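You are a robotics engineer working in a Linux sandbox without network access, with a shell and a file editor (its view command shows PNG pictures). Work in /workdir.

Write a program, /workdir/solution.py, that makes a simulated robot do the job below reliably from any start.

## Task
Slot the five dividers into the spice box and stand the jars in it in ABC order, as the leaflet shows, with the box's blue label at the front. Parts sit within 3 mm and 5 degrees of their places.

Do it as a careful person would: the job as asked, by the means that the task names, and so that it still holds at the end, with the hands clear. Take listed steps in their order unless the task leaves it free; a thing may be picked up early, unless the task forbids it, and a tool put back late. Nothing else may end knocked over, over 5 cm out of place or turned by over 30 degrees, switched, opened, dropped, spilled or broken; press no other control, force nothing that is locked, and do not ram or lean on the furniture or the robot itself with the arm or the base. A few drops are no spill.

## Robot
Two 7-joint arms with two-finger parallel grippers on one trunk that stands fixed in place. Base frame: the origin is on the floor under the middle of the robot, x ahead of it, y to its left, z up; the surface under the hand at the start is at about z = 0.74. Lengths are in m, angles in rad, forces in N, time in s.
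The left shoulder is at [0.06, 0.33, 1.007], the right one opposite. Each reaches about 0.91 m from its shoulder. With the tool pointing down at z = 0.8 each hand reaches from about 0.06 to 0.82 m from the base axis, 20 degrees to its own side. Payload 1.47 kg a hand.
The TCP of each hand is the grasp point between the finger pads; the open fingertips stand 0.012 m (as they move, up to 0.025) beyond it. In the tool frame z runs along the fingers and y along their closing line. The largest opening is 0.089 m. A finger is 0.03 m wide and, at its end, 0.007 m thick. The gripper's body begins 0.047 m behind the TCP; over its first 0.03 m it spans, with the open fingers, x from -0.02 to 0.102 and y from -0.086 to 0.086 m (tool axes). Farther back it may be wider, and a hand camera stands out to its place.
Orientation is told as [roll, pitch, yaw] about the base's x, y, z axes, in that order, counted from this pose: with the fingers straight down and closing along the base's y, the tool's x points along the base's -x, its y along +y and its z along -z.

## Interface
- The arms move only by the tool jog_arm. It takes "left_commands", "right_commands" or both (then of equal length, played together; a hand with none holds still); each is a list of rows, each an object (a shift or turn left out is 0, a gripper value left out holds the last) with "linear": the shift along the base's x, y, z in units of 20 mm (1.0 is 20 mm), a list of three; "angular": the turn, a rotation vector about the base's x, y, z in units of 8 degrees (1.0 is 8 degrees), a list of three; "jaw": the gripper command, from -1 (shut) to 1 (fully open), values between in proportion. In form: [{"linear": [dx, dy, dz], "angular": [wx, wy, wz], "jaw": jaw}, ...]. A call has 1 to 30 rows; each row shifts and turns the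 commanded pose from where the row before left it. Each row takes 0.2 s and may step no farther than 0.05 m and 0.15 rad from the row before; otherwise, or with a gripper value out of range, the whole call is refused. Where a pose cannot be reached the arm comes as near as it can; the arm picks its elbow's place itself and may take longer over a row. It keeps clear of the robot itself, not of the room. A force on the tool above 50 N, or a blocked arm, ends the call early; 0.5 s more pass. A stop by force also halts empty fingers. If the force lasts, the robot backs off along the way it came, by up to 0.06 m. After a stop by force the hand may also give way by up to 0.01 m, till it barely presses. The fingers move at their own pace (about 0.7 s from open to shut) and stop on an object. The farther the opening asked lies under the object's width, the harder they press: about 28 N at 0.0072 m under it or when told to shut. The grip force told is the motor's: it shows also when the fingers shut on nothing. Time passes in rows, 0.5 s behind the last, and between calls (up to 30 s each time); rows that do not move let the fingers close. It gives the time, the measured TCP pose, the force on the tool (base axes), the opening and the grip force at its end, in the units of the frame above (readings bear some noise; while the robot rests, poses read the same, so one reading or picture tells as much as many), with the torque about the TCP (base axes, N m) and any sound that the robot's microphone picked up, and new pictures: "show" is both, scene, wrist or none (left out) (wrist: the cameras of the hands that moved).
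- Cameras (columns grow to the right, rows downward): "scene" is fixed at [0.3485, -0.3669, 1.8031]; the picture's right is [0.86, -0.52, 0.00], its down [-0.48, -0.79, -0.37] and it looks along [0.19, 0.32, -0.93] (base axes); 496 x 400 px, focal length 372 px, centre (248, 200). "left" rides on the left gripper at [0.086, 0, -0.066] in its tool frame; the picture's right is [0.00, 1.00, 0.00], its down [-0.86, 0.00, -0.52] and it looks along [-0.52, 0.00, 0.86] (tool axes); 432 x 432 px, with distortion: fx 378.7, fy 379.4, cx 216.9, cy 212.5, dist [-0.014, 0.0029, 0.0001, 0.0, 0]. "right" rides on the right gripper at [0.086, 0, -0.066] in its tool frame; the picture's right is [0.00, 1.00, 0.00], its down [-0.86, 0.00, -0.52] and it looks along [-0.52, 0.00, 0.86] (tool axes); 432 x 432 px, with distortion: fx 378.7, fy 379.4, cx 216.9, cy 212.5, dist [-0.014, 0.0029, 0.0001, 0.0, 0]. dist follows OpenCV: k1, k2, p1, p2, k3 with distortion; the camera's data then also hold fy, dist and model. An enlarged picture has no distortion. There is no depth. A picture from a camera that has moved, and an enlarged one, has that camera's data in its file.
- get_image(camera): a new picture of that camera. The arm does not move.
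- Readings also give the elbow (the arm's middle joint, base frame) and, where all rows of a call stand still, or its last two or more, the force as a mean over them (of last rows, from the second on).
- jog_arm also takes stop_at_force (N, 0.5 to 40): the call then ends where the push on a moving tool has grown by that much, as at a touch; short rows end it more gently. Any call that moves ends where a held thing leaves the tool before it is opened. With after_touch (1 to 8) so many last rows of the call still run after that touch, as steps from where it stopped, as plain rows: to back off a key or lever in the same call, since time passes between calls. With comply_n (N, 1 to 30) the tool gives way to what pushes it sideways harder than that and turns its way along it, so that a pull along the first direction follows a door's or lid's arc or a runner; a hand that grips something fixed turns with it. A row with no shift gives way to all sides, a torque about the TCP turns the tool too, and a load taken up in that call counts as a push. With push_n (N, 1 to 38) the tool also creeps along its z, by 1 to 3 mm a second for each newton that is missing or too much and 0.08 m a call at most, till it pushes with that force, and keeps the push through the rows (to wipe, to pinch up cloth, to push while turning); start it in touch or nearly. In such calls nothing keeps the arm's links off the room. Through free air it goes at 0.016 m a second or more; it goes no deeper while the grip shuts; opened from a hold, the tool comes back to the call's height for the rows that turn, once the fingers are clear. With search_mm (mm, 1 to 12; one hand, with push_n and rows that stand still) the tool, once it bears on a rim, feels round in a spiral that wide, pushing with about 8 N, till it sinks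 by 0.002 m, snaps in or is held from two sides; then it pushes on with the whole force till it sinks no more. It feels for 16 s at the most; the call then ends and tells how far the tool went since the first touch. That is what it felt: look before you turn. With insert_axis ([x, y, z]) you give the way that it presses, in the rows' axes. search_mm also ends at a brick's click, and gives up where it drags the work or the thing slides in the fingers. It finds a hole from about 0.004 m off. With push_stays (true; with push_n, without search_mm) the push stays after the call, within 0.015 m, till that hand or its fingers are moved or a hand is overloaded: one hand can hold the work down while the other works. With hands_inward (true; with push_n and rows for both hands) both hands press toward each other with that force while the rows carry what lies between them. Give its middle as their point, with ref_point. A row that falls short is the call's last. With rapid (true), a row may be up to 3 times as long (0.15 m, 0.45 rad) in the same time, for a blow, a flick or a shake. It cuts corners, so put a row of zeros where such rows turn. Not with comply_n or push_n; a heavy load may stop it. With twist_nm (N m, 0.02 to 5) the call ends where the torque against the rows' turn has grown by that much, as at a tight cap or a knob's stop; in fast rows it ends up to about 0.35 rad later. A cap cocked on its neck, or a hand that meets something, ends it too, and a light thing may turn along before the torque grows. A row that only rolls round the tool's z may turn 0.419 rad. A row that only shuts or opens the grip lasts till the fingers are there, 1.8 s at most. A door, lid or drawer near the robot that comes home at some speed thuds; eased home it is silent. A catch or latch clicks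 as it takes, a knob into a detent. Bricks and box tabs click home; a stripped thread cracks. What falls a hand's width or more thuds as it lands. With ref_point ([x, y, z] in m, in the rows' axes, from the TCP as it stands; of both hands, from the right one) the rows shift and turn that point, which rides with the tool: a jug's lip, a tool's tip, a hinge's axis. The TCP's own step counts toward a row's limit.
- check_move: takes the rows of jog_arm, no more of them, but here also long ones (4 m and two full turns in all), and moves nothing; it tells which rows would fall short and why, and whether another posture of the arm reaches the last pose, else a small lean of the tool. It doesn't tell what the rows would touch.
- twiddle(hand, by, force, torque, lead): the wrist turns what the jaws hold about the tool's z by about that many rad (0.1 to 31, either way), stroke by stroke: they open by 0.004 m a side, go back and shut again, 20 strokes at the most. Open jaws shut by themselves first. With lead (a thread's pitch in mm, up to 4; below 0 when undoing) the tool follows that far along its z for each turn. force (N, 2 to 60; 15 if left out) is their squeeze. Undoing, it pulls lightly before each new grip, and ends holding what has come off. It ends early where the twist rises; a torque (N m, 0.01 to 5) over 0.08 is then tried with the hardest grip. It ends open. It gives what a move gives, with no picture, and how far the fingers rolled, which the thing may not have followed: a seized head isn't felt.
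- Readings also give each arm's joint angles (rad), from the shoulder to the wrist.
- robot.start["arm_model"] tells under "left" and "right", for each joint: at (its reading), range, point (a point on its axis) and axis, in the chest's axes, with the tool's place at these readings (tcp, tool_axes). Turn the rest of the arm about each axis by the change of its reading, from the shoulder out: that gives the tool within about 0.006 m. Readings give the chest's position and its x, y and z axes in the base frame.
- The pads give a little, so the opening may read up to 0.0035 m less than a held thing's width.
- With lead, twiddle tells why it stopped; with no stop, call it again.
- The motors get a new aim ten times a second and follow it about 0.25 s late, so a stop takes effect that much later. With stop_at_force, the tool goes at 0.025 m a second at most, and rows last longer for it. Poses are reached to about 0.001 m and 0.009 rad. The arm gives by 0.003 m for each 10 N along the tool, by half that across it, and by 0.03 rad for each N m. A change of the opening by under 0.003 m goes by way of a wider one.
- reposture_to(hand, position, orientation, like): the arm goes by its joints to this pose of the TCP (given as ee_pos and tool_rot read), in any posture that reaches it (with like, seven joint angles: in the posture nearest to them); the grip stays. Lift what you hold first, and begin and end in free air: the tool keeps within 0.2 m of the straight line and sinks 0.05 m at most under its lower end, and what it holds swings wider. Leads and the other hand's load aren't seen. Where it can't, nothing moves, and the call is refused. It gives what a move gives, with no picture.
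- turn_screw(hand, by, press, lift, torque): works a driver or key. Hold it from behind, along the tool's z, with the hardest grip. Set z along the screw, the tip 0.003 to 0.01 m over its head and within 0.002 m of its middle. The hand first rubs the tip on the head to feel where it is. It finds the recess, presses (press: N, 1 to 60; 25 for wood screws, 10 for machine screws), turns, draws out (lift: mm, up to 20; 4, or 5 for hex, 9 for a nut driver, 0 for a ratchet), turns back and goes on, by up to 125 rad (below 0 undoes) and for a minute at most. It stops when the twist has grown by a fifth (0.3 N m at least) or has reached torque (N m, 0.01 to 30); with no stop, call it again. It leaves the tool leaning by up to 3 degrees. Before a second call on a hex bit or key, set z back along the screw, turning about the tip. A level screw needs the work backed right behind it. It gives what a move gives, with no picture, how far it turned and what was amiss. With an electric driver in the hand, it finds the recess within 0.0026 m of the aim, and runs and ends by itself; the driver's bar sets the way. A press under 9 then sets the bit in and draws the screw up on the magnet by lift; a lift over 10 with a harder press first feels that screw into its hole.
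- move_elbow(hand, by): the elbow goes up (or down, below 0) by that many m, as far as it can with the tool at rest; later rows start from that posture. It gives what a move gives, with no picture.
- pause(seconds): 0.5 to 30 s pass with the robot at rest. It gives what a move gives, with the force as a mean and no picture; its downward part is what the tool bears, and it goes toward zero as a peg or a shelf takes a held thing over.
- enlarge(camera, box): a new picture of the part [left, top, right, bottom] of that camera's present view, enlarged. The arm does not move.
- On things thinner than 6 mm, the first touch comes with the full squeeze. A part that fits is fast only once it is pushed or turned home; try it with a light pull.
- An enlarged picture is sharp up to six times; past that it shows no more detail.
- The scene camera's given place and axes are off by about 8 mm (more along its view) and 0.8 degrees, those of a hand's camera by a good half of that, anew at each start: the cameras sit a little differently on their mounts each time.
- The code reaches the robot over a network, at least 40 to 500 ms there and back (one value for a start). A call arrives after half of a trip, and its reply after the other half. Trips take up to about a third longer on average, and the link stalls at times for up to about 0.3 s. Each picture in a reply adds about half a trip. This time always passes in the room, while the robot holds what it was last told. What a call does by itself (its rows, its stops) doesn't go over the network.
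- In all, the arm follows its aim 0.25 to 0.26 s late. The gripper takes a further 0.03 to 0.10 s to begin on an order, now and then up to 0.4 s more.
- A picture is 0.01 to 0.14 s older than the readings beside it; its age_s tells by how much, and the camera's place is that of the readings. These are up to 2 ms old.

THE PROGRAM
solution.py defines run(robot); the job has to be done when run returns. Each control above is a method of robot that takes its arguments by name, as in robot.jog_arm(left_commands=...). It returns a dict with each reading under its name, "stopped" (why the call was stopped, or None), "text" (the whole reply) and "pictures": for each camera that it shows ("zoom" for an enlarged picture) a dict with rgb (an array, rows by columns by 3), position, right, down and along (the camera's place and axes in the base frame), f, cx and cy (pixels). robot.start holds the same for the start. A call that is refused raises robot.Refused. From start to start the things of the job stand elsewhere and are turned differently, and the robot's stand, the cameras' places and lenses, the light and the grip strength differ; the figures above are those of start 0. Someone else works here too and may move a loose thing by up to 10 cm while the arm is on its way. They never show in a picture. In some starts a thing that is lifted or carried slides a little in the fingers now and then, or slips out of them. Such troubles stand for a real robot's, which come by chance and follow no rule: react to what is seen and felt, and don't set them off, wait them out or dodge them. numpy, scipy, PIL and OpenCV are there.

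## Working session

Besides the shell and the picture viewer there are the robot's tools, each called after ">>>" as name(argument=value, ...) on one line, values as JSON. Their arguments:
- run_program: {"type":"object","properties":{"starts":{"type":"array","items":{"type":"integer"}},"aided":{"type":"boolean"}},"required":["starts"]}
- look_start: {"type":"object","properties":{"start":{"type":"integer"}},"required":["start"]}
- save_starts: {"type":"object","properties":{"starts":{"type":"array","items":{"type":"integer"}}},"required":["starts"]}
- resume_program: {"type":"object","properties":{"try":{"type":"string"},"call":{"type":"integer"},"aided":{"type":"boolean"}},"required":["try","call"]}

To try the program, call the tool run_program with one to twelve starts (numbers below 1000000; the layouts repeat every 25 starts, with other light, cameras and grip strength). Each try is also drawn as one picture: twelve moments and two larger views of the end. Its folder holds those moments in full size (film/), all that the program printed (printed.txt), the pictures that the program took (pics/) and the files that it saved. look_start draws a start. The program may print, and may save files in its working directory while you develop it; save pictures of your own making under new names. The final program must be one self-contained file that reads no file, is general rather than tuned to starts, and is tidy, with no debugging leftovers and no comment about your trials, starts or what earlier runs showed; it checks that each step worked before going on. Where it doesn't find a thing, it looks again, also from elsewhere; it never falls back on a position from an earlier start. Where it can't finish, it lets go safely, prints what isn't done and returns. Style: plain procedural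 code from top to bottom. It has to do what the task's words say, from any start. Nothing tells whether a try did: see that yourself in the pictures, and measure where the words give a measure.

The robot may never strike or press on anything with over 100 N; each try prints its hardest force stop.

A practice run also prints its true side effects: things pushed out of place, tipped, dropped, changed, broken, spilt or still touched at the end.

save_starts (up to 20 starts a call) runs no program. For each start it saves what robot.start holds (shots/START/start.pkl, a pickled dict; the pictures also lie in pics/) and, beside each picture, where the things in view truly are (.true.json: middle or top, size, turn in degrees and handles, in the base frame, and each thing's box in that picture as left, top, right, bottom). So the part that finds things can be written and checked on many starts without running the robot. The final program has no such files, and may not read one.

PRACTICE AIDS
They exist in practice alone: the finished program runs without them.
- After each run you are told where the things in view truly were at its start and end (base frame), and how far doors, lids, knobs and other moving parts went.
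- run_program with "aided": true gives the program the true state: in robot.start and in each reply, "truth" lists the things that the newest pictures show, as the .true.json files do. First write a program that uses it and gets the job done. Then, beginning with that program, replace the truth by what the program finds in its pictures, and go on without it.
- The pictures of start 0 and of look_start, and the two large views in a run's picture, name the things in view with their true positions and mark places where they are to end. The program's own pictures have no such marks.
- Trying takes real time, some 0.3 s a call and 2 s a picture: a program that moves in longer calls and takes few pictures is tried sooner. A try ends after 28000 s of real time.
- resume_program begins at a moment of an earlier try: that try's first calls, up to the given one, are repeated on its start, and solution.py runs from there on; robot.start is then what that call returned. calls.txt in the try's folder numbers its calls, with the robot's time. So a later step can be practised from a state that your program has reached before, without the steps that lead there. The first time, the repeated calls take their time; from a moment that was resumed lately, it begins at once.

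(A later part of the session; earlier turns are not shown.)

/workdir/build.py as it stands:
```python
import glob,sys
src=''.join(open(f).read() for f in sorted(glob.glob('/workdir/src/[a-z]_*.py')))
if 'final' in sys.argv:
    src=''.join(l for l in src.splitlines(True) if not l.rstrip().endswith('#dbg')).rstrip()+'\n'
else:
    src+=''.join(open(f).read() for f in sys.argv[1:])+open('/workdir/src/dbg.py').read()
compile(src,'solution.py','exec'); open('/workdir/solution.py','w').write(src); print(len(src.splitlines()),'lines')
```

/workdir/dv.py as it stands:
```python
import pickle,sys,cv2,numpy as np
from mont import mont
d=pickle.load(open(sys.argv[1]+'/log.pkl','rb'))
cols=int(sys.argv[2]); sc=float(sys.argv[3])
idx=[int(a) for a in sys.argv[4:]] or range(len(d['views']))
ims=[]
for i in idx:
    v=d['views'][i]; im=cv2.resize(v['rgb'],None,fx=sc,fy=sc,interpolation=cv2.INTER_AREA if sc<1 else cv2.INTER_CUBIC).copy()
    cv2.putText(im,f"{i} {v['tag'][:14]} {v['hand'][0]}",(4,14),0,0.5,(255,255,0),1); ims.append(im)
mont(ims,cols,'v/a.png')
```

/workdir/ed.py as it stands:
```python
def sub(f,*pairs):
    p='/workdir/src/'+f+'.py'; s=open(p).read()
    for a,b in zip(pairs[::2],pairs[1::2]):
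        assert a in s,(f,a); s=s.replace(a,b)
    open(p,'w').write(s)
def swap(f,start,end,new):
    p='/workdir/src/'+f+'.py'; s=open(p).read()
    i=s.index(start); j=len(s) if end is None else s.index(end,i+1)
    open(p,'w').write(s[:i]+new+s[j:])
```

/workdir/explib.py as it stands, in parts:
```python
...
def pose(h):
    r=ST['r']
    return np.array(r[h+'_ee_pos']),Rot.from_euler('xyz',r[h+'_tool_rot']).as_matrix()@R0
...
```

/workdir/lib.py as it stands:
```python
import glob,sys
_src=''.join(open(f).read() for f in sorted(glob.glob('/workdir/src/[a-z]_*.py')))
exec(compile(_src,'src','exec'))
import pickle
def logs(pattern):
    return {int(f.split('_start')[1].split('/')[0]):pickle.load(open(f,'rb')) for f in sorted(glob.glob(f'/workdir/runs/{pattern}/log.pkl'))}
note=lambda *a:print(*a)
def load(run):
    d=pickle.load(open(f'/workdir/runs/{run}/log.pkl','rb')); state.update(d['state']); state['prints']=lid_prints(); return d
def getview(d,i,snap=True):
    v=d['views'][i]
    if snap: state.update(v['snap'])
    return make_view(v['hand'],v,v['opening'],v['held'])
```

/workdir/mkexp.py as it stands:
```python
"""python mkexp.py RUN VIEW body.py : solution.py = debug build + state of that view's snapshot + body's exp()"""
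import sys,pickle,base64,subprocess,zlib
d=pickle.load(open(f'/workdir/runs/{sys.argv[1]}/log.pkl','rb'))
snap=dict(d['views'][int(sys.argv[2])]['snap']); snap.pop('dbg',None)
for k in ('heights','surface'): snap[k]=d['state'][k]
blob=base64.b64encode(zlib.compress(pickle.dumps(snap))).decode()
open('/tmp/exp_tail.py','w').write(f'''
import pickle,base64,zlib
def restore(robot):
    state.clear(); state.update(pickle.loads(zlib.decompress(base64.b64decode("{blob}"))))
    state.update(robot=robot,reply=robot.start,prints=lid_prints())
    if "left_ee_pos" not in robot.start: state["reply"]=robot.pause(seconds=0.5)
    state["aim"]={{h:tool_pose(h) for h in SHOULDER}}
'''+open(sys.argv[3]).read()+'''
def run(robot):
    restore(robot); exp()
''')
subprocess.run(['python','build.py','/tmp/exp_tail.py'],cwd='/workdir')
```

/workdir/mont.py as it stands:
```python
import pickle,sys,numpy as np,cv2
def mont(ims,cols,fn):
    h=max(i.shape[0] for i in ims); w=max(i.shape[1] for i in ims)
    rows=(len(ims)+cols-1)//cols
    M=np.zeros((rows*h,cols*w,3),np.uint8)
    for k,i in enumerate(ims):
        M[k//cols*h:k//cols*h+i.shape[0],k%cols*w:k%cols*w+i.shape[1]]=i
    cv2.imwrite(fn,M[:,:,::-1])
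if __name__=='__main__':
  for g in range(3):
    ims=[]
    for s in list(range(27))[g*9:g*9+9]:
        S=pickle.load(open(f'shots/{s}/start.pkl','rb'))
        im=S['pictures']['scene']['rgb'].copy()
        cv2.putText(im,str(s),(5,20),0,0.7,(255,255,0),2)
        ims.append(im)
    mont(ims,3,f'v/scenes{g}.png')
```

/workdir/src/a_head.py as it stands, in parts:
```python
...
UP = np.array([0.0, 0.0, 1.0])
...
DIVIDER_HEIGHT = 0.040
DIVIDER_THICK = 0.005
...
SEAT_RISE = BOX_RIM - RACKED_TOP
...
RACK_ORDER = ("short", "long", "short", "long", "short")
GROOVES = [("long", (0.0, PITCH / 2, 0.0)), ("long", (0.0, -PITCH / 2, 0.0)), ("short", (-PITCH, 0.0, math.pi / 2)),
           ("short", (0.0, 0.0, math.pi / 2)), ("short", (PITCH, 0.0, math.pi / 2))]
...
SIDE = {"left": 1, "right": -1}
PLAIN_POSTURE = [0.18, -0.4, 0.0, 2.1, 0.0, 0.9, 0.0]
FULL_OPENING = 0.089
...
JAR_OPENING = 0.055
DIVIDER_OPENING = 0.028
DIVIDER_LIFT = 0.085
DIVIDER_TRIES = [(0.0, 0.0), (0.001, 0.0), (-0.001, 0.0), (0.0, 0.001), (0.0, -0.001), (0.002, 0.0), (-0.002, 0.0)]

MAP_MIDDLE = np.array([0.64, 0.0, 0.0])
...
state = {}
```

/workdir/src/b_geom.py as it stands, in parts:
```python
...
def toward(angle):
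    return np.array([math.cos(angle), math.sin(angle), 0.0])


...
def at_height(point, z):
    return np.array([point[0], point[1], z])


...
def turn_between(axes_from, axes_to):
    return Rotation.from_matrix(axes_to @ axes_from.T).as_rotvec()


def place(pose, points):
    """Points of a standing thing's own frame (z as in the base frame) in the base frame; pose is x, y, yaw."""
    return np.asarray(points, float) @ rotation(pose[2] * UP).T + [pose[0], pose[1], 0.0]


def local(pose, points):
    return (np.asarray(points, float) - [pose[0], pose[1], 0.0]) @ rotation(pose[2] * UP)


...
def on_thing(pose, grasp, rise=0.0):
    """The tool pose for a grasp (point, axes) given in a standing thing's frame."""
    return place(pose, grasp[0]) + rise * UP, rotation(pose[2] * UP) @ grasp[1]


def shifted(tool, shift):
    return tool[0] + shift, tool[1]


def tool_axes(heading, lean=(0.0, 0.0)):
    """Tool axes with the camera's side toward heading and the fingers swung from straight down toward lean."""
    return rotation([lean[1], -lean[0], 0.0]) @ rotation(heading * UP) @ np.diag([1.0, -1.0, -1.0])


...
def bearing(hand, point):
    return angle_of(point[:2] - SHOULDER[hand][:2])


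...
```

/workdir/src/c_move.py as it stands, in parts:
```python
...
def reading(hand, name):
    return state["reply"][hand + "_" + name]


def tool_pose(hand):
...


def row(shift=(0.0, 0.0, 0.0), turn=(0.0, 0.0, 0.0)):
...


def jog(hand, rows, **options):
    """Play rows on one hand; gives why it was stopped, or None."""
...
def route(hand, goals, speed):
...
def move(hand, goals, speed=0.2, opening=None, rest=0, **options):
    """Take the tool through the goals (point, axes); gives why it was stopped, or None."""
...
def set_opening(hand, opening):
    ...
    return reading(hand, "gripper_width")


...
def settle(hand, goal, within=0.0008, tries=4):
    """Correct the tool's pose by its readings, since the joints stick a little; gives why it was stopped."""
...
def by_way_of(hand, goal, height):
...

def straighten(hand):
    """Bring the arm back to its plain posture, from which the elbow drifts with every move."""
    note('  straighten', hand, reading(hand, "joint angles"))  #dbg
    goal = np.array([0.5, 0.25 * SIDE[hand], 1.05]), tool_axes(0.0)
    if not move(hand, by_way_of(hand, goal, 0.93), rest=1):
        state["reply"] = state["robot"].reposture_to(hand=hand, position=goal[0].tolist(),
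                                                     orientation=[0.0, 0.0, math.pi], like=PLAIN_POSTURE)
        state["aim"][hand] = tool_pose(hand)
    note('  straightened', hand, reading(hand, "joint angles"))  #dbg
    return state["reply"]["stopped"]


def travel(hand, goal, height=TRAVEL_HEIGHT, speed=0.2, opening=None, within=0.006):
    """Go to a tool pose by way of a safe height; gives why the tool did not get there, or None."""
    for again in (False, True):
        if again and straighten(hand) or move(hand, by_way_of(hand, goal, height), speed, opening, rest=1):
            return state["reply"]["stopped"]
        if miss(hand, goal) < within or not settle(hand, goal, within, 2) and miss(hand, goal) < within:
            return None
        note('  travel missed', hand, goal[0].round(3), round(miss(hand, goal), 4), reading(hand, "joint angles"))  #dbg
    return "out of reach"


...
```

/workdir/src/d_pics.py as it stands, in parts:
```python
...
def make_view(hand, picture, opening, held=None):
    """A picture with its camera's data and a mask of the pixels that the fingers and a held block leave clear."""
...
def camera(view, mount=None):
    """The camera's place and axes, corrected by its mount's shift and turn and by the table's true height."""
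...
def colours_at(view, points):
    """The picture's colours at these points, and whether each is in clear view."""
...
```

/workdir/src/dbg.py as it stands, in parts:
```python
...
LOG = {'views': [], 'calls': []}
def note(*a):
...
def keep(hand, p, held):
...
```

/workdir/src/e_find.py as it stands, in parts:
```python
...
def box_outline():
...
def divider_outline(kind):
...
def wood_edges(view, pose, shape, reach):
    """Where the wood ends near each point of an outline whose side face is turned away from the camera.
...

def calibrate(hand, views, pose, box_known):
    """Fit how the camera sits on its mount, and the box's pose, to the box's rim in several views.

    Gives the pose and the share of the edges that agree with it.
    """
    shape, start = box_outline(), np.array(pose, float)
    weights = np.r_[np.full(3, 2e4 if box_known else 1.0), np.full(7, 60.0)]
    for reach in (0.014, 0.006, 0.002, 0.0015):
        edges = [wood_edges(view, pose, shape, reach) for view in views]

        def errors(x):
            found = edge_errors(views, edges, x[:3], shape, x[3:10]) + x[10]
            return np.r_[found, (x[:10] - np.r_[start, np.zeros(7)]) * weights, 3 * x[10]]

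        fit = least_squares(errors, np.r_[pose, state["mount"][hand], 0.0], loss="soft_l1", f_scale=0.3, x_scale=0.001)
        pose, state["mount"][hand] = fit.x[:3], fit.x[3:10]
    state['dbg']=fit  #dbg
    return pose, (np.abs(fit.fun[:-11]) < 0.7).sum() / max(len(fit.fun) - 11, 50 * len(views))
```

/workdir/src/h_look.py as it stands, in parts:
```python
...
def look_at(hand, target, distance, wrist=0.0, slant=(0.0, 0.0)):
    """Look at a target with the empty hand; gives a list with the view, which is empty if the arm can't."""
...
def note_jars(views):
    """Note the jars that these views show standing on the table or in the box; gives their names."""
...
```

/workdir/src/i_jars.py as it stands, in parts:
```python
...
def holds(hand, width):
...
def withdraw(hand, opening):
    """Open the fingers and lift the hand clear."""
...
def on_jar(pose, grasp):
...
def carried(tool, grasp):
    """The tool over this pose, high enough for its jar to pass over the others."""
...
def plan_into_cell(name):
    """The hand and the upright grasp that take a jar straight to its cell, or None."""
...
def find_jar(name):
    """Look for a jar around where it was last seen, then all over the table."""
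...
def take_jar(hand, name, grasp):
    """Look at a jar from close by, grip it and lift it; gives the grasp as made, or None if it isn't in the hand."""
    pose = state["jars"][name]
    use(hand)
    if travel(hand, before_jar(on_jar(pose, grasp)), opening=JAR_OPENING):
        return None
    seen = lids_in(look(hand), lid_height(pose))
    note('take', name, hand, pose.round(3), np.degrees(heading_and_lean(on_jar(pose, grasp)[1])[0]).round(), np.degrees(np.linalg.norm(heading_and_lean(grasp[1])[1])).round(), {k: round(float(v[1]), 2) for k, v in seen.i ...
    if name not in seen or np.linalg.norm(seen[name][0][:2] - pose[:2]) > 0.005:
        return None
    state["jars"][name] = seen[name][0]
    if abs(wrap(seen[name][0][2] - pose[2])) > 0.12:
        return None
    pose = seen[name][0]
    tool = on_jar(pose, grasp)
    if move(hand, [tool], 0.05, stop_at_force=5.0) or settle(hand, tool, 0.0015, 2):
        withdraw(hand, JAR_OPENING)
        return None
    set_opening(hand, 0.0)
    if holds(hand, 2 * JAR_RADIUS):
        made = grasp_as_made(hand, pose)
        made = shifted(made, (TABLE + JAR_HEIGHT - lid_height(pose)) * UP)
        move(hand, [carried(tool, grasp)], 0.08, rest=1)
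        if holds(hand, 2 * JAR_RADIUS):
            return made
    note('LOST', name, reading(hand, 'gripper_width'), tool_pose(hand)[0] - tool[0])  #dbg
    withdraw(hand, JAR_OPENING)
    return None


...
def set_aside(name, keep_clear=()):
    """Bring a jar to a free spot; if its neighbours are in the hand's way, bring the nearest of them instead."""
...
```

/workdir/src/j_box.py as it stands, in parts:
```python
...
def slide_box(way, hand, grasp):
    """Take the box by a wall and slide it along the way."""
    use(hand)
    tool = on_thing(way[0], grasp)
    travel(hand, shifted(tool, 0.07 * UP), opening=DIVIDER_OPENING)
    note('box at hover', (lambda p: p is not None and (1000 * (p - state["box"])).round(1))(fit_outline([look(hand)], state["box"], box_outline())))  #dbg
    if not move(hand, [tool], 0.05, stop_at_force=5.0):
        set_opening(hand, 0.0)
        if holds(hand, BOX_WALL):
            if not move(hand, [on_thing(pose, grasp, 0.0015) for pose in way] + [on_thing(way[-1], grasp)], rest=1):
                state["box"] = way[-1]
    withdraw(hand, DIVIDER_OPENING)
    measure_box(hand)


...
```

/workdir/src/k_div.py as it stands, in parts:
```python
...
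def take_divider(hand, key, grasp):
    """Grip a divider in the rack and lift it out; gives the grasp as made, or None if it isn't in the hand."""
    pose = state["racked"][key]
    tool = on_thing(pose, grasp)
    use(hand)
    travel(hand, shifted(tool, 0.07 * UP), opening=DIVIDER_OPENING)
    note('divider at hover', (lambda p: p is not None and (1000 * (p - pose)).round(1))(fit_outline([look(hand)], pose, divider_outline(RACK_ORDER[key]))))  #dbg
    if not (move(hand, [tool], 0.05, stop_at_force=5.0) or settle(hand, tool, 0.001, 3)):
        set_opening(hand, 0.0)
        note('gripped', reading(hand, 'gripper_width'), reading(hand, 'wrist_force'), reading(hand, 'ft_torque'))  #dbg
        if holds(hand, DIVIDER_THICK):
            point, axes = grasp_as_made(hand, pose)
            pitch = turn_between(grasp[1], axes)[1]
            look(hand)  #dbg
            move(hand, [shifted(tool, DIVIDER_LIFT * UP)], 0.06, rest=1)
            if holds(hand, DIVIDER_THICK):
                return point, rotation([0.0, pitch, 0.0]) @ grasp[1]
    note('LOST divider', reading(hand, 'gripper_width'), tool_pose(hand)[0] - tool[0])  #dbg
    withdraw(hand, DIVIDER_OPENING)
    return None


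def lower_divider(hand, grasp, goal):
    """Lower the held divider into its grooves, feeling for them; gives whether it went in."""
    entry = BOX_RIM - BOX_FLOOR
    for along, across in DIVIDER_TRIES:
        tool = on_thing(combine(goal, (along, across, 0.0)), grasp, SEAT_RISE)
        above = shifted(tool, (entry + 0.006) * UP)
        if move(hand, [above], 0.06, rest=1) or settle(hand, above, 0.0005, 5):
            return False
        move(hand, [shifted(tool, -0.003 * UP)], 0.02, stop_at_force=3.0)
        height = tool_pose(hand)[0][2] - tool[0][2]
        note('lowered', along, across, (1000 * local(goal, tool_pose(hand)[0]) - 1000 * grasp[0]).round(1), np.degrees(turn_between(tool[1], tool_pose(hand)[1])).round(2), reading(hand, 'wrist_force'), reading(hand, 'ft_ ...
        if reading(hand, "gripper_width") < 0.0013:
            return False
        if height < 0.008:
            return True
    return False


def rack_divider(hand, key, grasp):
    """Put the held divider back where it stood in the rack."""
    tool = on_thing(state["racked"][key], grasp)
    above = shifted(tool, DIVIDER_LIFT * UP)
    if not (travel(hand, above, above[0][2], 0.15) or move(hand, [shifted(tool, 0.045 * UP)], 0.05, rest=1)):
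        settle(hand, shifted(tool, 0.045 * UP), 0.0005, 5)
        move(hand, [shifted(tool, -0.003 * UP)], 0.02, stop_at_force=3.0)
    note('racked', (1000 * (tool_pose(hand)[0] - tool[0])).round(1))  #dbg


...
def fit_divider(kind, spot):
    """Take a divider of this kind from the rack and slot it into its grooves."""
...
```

```bash
cd /workdir && head -20 runs/020_start118/printed.txt; python dv.py runs/020_start118 7 0.5
```

```text
off (-2.2, 0) touch [-0.7 -0.1 39.7]
    0 [-0.5 -0.2 35.9] [-0.4, 2.9, 1.0] [0.0, 0.02, -0.06] 6.9 None
    0.001 [-1.5 -0.2 30.1] [0.7, -1.2, 0.1] [0.03, 0.04, 0.01] 6.9 None
    -0.001 [-1.  -0.1 25.8] [-0.3, 0.5, 0.0] [0.02, 0.0, -0.02] 7.0 None
    0.0 [-1.   0.1 19.7] [0.2, 0.0, -1.1] [0.0, 0.01, -0.01] 7.0 None
off (2, 0.5) touch [ 2.5  1.1 40. ]
    0 [-0.2  0.4 36.1] [0.0, -3.0, -0.6] [-0.11, 0.0, 0.0] 7.0 None
    0.001 [ 2.1  0.7 31.7] [-0.1, 0.1, -0.6] [0.02, -0.01, -0.01] 6.9 None
    -0.001 [ 1.7  0.5 27. ] [0.2, 0.0, 0.1] [-0.01, 0.0, -0.01] 7.0 None
    0.0 [ 1.9  0.1 20.8] [0.4, 1.2, 0.2] [0.06, 0.01, 0.01] 7.0 None
off (-1, -1) touch [ 1.1 -0.8 38.9]
    0 [ 0.6 -0.4 37.7] [0.0, 0.5, -0.9] [0.03, 0.02, -0.03] 7.0 None
    0.001 [ 0.7 -0.1 30.5] [-2.2, 0.8, 0.5] [0.0, 0.11, -0.01] 7.0 None
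    -0.001 [ 0.5 -0.8 27.9] [-0.7, -0.1, -0.9] [-0.01, 0.02, 0.05] 6.9 None
    0.0 [ 0.8 -0.5 23.2] [0.5, -1.2, 0.1] [0.0, 0.0, 0.01] 6.9 None
off (0, 1.3) touch [-0.   0.2 34. ]
    0 [ 0.4  0.3 29.5] [0.1, -0.4, -0.9] [-0.01, 0.0, 0.0] 7.0 None
    0.001 [ 0.9  0.2 24.8] [-0.1, -0.3, 0.0] [-0.01, 0.0, -0.02] 7.0 None
    -0.001 [ 0.4 -0.7 18.6] [-0.7, 0.4, -0.8] [0.01, -0.02, 0.02] 7.0 None
    0.0 [ 0.5  0.1 13.5] [-0.8, -0.3, -0.2] [-0.07, 0.01, -0.01] 6.9 None
```

View /workdir/v/a.png

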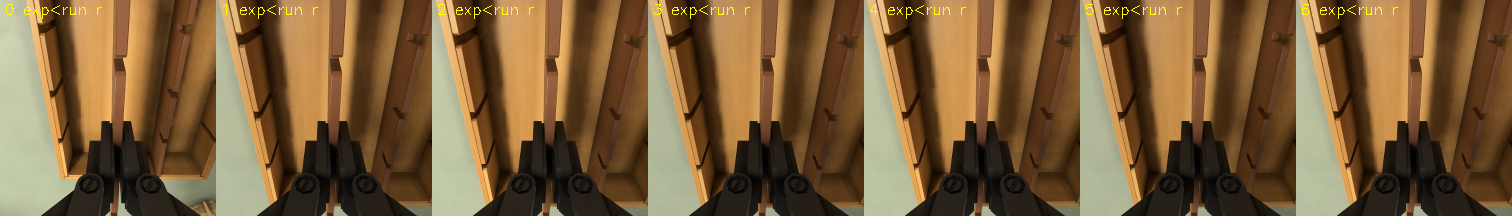

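```bash
cd /workdir && tail -8 runs/017_start112/notes.txt | cut -c1-200; grep -v settle runs/017_start112/notes.txt | sed -n '/LOST/,$p' | cut -c1-160 | head -8; grep -h 'straighten ' runs/017*/notes.txt | sed 's/.*straighten //' | sort | awk 'NR%4==0' | head -20; python dv.py runs/017_start105 4 0.75 65 66 67 68 69 70 71 72
```

```text
[287 c123 v34]   settle right 4 [-0.6  0.3  0.1] [0.23 0.11 0.33]
[292 c125 v34] lowered 0.0 0.0 [-0.4  0.1  6.1] [-0.12 -0.11  0.13] [0.0, 0.6, 0.5] [0.05, -0.02, -0.04]
[307 c131 v34] pressed [-0.8 -0.9]
[311 c133 v35] box right [-0.1 -0.1 -0.2]
[316 c135 v36] divider 0 [ 0.6664 -0.4034 -1.0733] [ 0.   0.4 -2.3]
[316 c135 v36]   straighten right [-2.039, -0.548, 1.95, 1.897, 0.04, 0.756, 1.084]
[320 c136 v36] Not done: it found no way there; nothing moved
[324 c137 v36] real time 196
[243 c102 v29] LOST divider 0.0 [-0.00206685  0.00031384  0.05967305]
[251 c106 v30] box right [-0.3  0.1  0.3]
[251 c106 v30]   straighten right [-1.45, 0.546, 2.122, 2.363, -0.84, 0.66, 0.606]
[258 c108 v30]   straightened right [0.19, -0.112, -0.009, 1.925, -0.003, 1.326, 0.18]
[262 c110 v31] divider 3 [ 0.7711 -0.3461 -1.0729] [-0.7  0.4 -1.4]
[265 c112 v32] divider at hover False
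[271 c114 v32] gripped 0.0047 [-0.3, -0.3, 0.3] [-0.03, -0.03, -0.01]
[292 c125 v34] lowered 0.0 0.0 [-0.4  0.1  6.1] [-0.12 -0.11  0.13] [0.0, 0.6, 0.5] [0.05, -0.02, -0.04]
left [1.379, 0.087, -1.086, 2.309, 0.108, 0.792, -0.126]
left [1.815, 0.607, -2.704, 2.29, 0.25, 1.417, -0.298]
right [-0.199, 0.665, 1.002, 1.944, -0.71, 0.934, 1.161]
right [-0.62, 0.789, 1.246, 2.044, -0.908, 1.023, -0.469]
right [-0.752, -0.48, 1.023, 2.45, -0.136, 0.738, 1.271]
right [-0.845, -0.499, 1.059, 2.454, -0.077, 0.696, 1.176]
right [-1.08, 0.489, 1.48, 2.447, -0.719, 0.789, -0.623]
right [-1.688, -0.553, 1.953, 1.868, -0.009, 0.874, 1.285]
right [-1.82, -0.611, 1.777, 1.991, 0.195, 0.721, 0.948]
right [0.304, 0.595, -1.016, 1.6, 0.965, 1.574, -2.246]
right [0.682, 0.59, -1.035, 1.787, 0.571, 1.098, -1.923]
right [0.991, -0.62, -1.304, 2.321, -0.08, 0.897, -1.328]
right [1.597, 0.929, -1.302, 1.962, 1.025, 1.134, -0.155]
right [1.714, 0.623, -2.635, 2.274, 0.29, 1.429, -0.346]
right [1.96, -0.892, -1.958, 1.431, -0.295, 1.175, -1.29]
```

View /workdir/v/a.png

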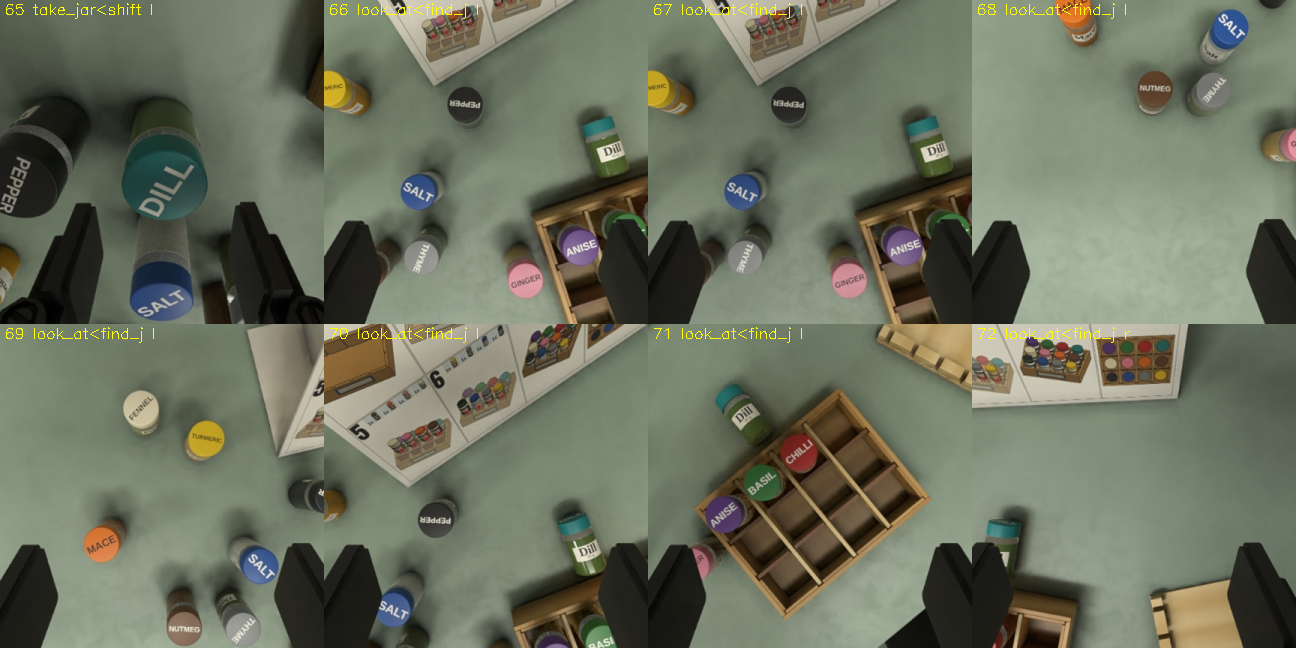

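```bash
cd /workdir && cat > /tmp/p2.py <<'E'
from ed import *
sub('a_head','DIVIDER_TRIES = [(0.0, 0.0), (0.001, 0.0), (-0.001, 0.0), (0.0, 0.001), (0.0, -0.001), (0.002, 0.0), (-0.002, 0.0)]\n','')
swap('c_move','def straighten','def travel','''def straighten(hand):
    """Bring the arm back to its plain posture, from which the elbow drifts with every move."""
    note('  straighten', hand, reading(hand, "joint angles"))  #dbg
    robot, goal = state["robot"], (np.array([0.5, 0.25 * SIDE[hand], 1.05]), tool_axes(0.0))
    if move(hand, by_way_of(hand, goal, 0.93), rest=1):
        return state["reply"]["stopped"]
    for _ in range(2):
        try:
            state["reply"] = robot.reposture_to(hand=hand, position=goal[0].tolist(), orientation=[0.0, 0.0, math.pi],
                                                like=PLAIN_POSTURE)
            break
        except robot.Refused:
            note('  REFUSED', reading(hand, "joint angles"))  #dbg
            state["reply"] = robot.move_elbow(hand=hand, by=0.3)
    state["aim"][hand] = tool_pose(hand)
    note('  straightened', hand, reading(hand, "joint angles"))  #dbg
    return state["reply"]["stopped"]


''')
swap('k_div','def lower_divider','def rack_divider','''def wiggle(hand, yaw, along, across, push):
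    """Bear down lightly with the held divider while it goes to and fro along itself and a little across."""
    phase = np.linspace(0, 2 * math.pi, 31)
    path = np.c_[along * np.arcsin(np.sin(phase)) / (math.pi / 2), across, np.zeros(31)]
    rows = [row(step) for step in np.diff(place((0, 0, yaw), path), axis=0)]
    stopped = jog(hand, rows, push_n=push, insert_axis=[0.0, 0.0, -1.0])
    state["aim"][hand] = tool_pose(hand)
    return stopped


def lower_divider(hand, grasp, goal):
    """Lower the held divider onto the box, feel for its grooves and work it down; gives whether it went in."""
    tool = on_thing(goal, grasp, SEAT_RISE)
    above = shifted(tool, (DIVIDER_HEIGHT + 0.01) * UP)
    if move(hand, [above], 0.06, rest=1) or settle(hand, above, 0.001, 3):
        return False
    move(hand, [shifted(tool, (DIVIDER_HEIGHT - 0.006) * UP)], 0.015, stop_at_force=0.6)
    aside, weave = np.r_[0, np.ones(29), 0], np.sin(np.linspace(0, 6 * math.pi, 31))
    sweeps = [0.0, 0.001, -0.001, 0.0, 0.002, -0.002]
    for _ in range(12):
        height = tool_pose(hand)[0][2] - tool[0][2]
        note('lowered', (1000 * (local(goal, tool_pose(hand)[0]) - grasp[0] - SEAT_RISE * UP)).round(1), np.degrees(turn_between(tool[1], tool_pose(hand)[1])).round(2), reading(hand, 'wrist_force'), reading(hand, 'ft_torque'))  #dbg
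        if height < 0.003 or not holds(hand, DIVIDER_THICK):
            break
        if height < DIVIDER_HEIGHT - 0.005:
            wiggle(hand, goal[2], 0.001, 0.001 * weave, 3.0)
        elif sweeps:
            wiggle(hand, goal[2], 0.003 if len(sweeps) > 3 else 0.0045, sweeps.pop(0) * aside, 1.0)
    return height < 0.012 and holds(hand, DIVIDER_THICK)


''')
sub('k_div','shifted(tool, -0.003 * UP)], 0.02, stop_at_force=3.0)\n    note(\'racked\'','shifted(tool, -0.003 * UP)], 0.02, stop_at_force=3.0)\n    note(\'racked\'')
E
PYTHONPATH=/workdir python /tmp/p2.py; cat > x1.py <<'E'
def exp():
    h='right'
    straighten(h)
    for kind, spot in GROOVES[2:]:
        fit_divider(kind, spot)
E
python mkexp.py 017_start112 35 x1.py
```

```text
1420 lines
```

>>> resume_program(try="017_start112", call=134)

```text
start 112: the program ran to its end; ended at 504 s after 74 calls; force stops 0; side effects: sp short2 is still touched; picture: runs/021_start112/film.png
truly, at the start (base frame, m): spice box middle [0.726, -0.069, 0.766], turned -96.0 degrees; long divider middle [0.771, -0.347, 0.766], turned -61.0 degrees; long divider middle [0.701, -0.385, 0.766], turned -61.0 degrees; short divider middle [0.666, -0.404, 0.766], turned -61.0 degrees; short divider middle [0.736, -0.366, 0.766], turned -61.0 degrees; short divider middle [0.806, -0.328, 0.766], turned -61.0 degrees; anise jar middle [0.742, 0.277, 0.779], turned -64.0 degrees; basil jar middle [0.859, 0.205, 0.779], turned -103.0 degrees; chilli jar middle [0.558, 0.264, 0.779], turned -95.0 degrees; dill jar middle [0.733, 0.118, 0.779], turned -100.0 degrees; fennel jar middle [0.914, 0.333, 0.779], turned -6.0 degrees; ginger jar middle [0.571, 0.033, 0.779], turned -89.0 degrees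; mace jar middle [0.68, 0.394, 0.779], turned -112.0 degrees; nutmeg jar middle [0.624, 0.295, 0.779], turned -89.0 degrees; pepper jar middle [0.884, 0.118, 0.779], turned -87.0 degrees; salt jar middle [0.623, 0.111, 0.779], turned -125.0 degrees
truly, at the end (base frame, m): spice box middle [0.504, -0.037, 0.766], turned -91.0 degrees; long divider middle [0.475, -0.036, 0.772], turned 89.0 degrees; long divider middle [0.533, -0.037, 0.772], turned 89.0 degrees; short divider middle [0.506, 0.021, 0.772], turned -1.0 degrees; short divider middle [0.504, -0.036, 0.772], turned -1.0 degrees; short divider middle [0.504, -0.094, 0.772], turned 179.0 degrees; anise jar middle [0.742, 0.277, 0.779], turned -64.0 degrees; basil jar middle [0.859, 0.205, 0.779], turned -103.0 degrees; chilli jar middle [0.558, 0.264, 0.779], turned -95.0 degrees; dill jar middle [0.733, 0.118, 0.779], turned -100.0 degrees; fennel jar middle [0.914, 0.333, 0.779], turned -6.0 degrees; ginger jar middle [0.521, 0.161, 0.779], turned -89.0 degrees; mace jar middle [0.68, 0.394, 0.779], turned -112.0 degrees; nutmeg jar middle [0.624, 0.295, 0.779], turned -89.0 degrees; pepper jar middle [0.884, 0.118, 0.779], turned -87.0 degrees; salt jar middle [0.623, 0.111, 0.779], turned -125.0 degrees
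```

```bash
cd /workdir && grep -v settle runs/021_start112/notes.txt | cut -c1-160
```

```text
[316 c0 v0]   straighten right [-2.039, -0.548, 1.95, 1.897, 0.04, 0.756, 1.084]
[323 c2 v0]   straightened right [0.222, -0.108, -0.04, 1.92, -0.005, 1.33, 0.187]
[326 c4 v1] box right [0.2 0.1 0.1]
[331 c6 v2] divider 0 [ 0.6666 -0.4036 -1.0732] [ 0.2  0.2 -2.1]
[334 c8 v3] divider at hover [ 0.1 -0.9 -0.5]
[340 c10 v3] gripped 0.0049 [0.6, 0.9, -0.1] [-0.03, -0.02, -0.01]
[354 c17 v5] lowered [ 0.3  0.4 38.3] [0.12 0.06 0.03] [-0.4, -0.4, 0.1] [-0.04, 0.02, -0.02]
[361 c18 v5] lowered [-0.1  0.6 33.2] [ 0.11 -0.06 -0.09] [0.1, -1.2, 0.1] [0.02, 0.02, -0.07]
[368 c19 v5] lowered [0.1 0.2 2.9] [ 0.12  0.05 -0.09] [0.8, -0.8, -0.7] [0.0, 0.04, -0.05]
[381 c25 v5] pressed [-0.9 -0.8]
[385 c27 v6] box right [ 0.1 -0.1 -0.2]
[389 c29 v7] divider 2 [ 0.7369 -0.3654 -1.0734] [ 0.3 -0.  -2.4]
[392 c31 v8] divider at hover [ 0.4 -0.8 -1.2]
[400 c35 v8] gripped 0.005 [-0.2, 0.0, -0.4] [0.0, 0.01, -0.03]
[413 c41 v10] lowered [-0.7  0.5 34.2] [0.   0.06 0.15] [0.1, 0.3, -0.4] [-0.03, 0.03, 0.0]
[420 c42 v10] lowered [-1.   0.5  0.2] [-0.11  0.    0.04] [0.1, -0.5, -0.2] [0.02, -0.02, -0.02]
[434 c48 v10] pressed [-0.8 -0.7]
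[434 c48 v10]   straighten right [-0.401, 0.583, 1.122, 2.129, -0.707, 0.871, 1.166]
[441 c50 v10]   straightened right [0.182, -0.108, 0.0, 1.92, -0.003, 1.333, 0.185]
[444 c52 v11] box right [-0.3  0.1  0. ]
[448 c54 v12] divider 4 [ 0.8074 -0.3276 -1.0731] [ 0.6 -0.5 -2.1]
[451 c56 v13] divider at hover [-0.1  0.4 -0. ]
[457 c58 v13] gripped 0.005 [0.3, 0.9, 1.0] [-0.01, 0.01, -0.02]
[476 c66 v15] lowered [ 0.  -0.1 35.9] [-0.36  0.01  0.13] [-0.3, 0.0, -0.3] [-0.01, 0.02, 0.01]
[482 c67 v15] lowered [ 0.3 -0.4 30.1] [-0.36 -0.05  0.13] [-1.4, -0.4, 0.4] [0.0, 0.04, 0.0]
[489 c68 v15] lowered [ 0.1 -0.4  0.3] [-0.36  0.01  0.02] [0.1, -1.6, 2.7] [0.0, 0.08, -0.09]
[504 c74 v15] pressed [-0.8 -0.7]
[504 c74 v15] real time 122
```

```bash
cd /workdir && python - <<'E'
import json
t=json.load(open('shots/1/pics/000_left.true.json'))
print({k:v for k,v in t.items() if k!='things'}); 
for x in t['things'][:1]+t['things'][-1:]: print(x)
E
python - <<'E'
import sys; sys.path.insert(0,'/workdir')
from lib import *
np.set_printoptions(suppress=True,linewidth=200,precision=1)
from mont import mont
# how many outline points are in clear view / found at hover, as noted and with the pose shifted
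for run in ('017_start100','017_start112','017_start118','021_start112'):
    d=load(run)
    for i,v in enumerate(d['views']):
        if v['tag'].startswith('slide_box') or (v['tag'].startswith('take_divider') and v['opening']>0.02):
            view=getview(d,i)
            if v['tag'].startswith('slide_box'): pose,shape=state['box'],box_outline()
            else:
                k=min(state['racked'],key=lambda k:np.linalg.norm(state['racked'][k][:2]-v['tool'][0][:2])); pose,shape=state['racked'][k],divider_outline(RACK_ORDER[k])
            pts,nrm=place(pose,shape[0]),place((0,0,pose[2]),shape[1])
            vis=(((camera(view)[0]-pts)*nrm).sum(1)<0.004)&colours_at(view,pts[None])[1][0]
            print(run,i,v['tag'][:8],vis.sum(),[len(wood_edges(view,pose+s,shape,0.003)[0]) for s in ([0,0,0],[0.02,0.03,0],[-0.04,0.01,0],[0.01,-0.05,0.04])])
E
```

```text
{'time_s': 0.0}
{'name': 'spice box', 'centre': [0.62, -0.105, 0.766], 'size': [0.247, 0.189, 0.052], 'yaw': -88.0, 'tilt': 0, 'foot_top_z': [0.74, 0.792], 'box': [-5, 262, 3, 331]}
{'name': 'salt jar', 'centre': [0.57, 0.078, 0.779], 'size': [0.043, 0.043, 0.078], 'yaw': -96.0, 'tilt': 0, 'foot_top_z': [0.74, 0.818], 'box': [-5, 185, 53, 262]}
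017_start100 13 slide_bo 36 [35, 2, 0, 0]
017_start100 17 take_div 22 [22, 0, 0, 0]
017_start100 22 take_div 22 [22, 0, 0, 0]
017_start100 27 take_div 22 [21, 0, 0, 0]
017_start100 32 take_div 22 [21, 0, 0, 0]
017_start100 37 take_div 20 [20, 0, 0, 0]
017_start100 42 take_div 22 [21, 0, 0, 0]
017_start100 47 take_div 20 [20, 4, 0, 0]
017_start100 52 take_div 20 [20, 10, 0, 0]
017_start100 57 take_div 24 [24, 5, 0, 0]
017_start100 62 take_div 20 [20, 8, 0, 0]
017_start100 67 take_div 20 [20, 0, 0, 0]
017_start112 18 slide_bo 36 [34, 0, 7, 0]
017_start112 22 take_div 23 [20, 0, 0, 0]
017_start112 27 take_div 16 [16, 0, 0, 0]
017_start112 31 take_div 14 [14, 0, 0, 0]
017_start118 14 slide_bo 32 [32, 0, 6, 0]
017_start118 18 take_div 15 [15, 0, 0, 0]
017_start118 23 take_div 22 [19, 0, 0, 0]
017_start118 28 take_div 22 [22, 0, 0, 0]
017_start118 33 take_div 22 [20, 0, 0, 0]
017_start118 38 take_div 22 [20, 0, 0, 0]
017_start118 43 take_div 22 [21, 0, 0, 0]
017_start118 48 take_div 22 [20, 0, 0, 0]
021_start112 2 take_div 28 [26, 0, 0, 0]
021_start112 7 take_div 30 [30, 0, 0, 0]
021_start112 12 take_div 24 [24, 0, 0, 0]
```

```bash
cd /workdir && cat > /tmp/p3.py <<'E'
from ed import *
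sub('e_find','def calibrate(','''def still_there(view, pose, shape):
    """Whether the wood's edges are where this pose has them, as far as the view shows that."""
    points, normals = place(pose, shape[0]), place((0, 0, pose[2]), shape[1])
    in_view = (((camera(view)[0] - points) * normals).sum(1) < 0.004) & colours_at(view, points[None])[1][0]
    return len(wood_edges(view, pose, shape, 0.003)[0]) >= 0.6 * in_view.sum() - 1


def calibrate(''')
swap('j_box','    travel(hand, shifted(tool, 0.07','        set_opening(hand, 0.0)','''    over_wall = not travel(hand, shifted(tool, 0.07 * UP), opening=DIVIDER_OPENING)
    if over_wall and still_there(look(hand), state["box"], box_outline()) and not move(hand, [tool], 0.05, stop_at_force=5.0):
''')
swap('k_div','    travel(hand, shifted(tool, 0.07','    if not (move(hand, [tool]','''    if travel(hand, shifted(tool, 0.07 * UP), opening=DIVIDER_OPENING):
        return None
    if not still_there(look(hand), pose, divider_outline(RACK_ORDER[key])):
        note('MOVED divider')  #dbg
        return None
''')
E
PYTHONPATH=/workdir python /tmp/p3.py; cat > x2.py <<'E'

RNG=np.random.default_rng(0)
SAMPLES=[]
def drop_test(name):
    for _ in range(4):
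        plan=plan_into_cell(name)
        if plan is None:
            set_aside(name); continue
        hand,grasp,goal=plan
        made=take_jar(hand,name,grasp)
        if made is None:
            find_jar(name); continue
        a=state['aim'][hand]; b=carried(on_jar(goal,made),made)
        poses=route(hand,[b],0.15)
        k=int(len(poses)*RNG.uniform(0.35,0.95))
        rows=[row(q[0]-p[0],turn_between(p[1],q[1])) for p,q in zip(poses,poses[1:])][:k+2]
        rows[max(len(rows)-3,0)]['jaw']=2*0.047/FULL_OPENING-1
        jog(hand,rows); state['aim'][hand]=tool_pose(hand)
        at=tool_pose(hand)[0]
        withdraw(hand,JAR_OPENING)
        del state['jars'][name]
        first=len(LOG['views'])
        views=look_at('left',(at[0],at[1],0.78),0.42)
        T=[t for t in TRUTH[0] if t['name'].startswith(name)]
        if name in note_jars(views) and (not T or T[0]['tilt']<8):
            note('DROP upright',name,at.round(3),T and T[0]['centre']); return True
        c=np.array(T[0]['centre'])+np.r_[RNG.normal(0,0.01,2),0] if T else at_height(at,0.78)
        for w,sl in ((1.3,0.3),(-1.3,0.3),(0,0)):
            look_at('left',c,0.3,w,-sl*toward(bearing('left',c)+w)[:2])
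            T=[t for t in TRUTH[0] if t['name'].startswith(name)] or T
        note('DROP fallen',name,at.round(3),T and (T[0]['centre'],T[0]['tilt'],T[0]['yaw']))
        LOG.setdefault('samples',[]).append((name,first,len(LOG['views']),T))
        state['jars'].pop(name,None)
        return False
TRUTH=[[]]
def look(hand,held=None):
    r=state["robot"].get_image(camera=hand); picture=r["pictures"][hand]; TRUTH[0]=r.get('truth',[])
    if isinstance(TRUTH[0],dict): TRUTH[0]=TRUTH[0].get('things',[])
    view = make_view(hand, picture, reading(hand, "gripper_width"), held)
    keep(hand, picture, held)
    return view
_stand=stand_jar
def stand_jar(name):
    global RNG
    if name=='anise': RNG=np.random.default_rng(int(abs(state['rack'][0])*1e5))
    try:
        if name in state['jars'] and (RNG.random()<0.3 or drop_test(name)): _stand(name)
    except RuntimeError as e: note('ERR',e)
E
python build.py x2.py
```

```text
1462 lines
```

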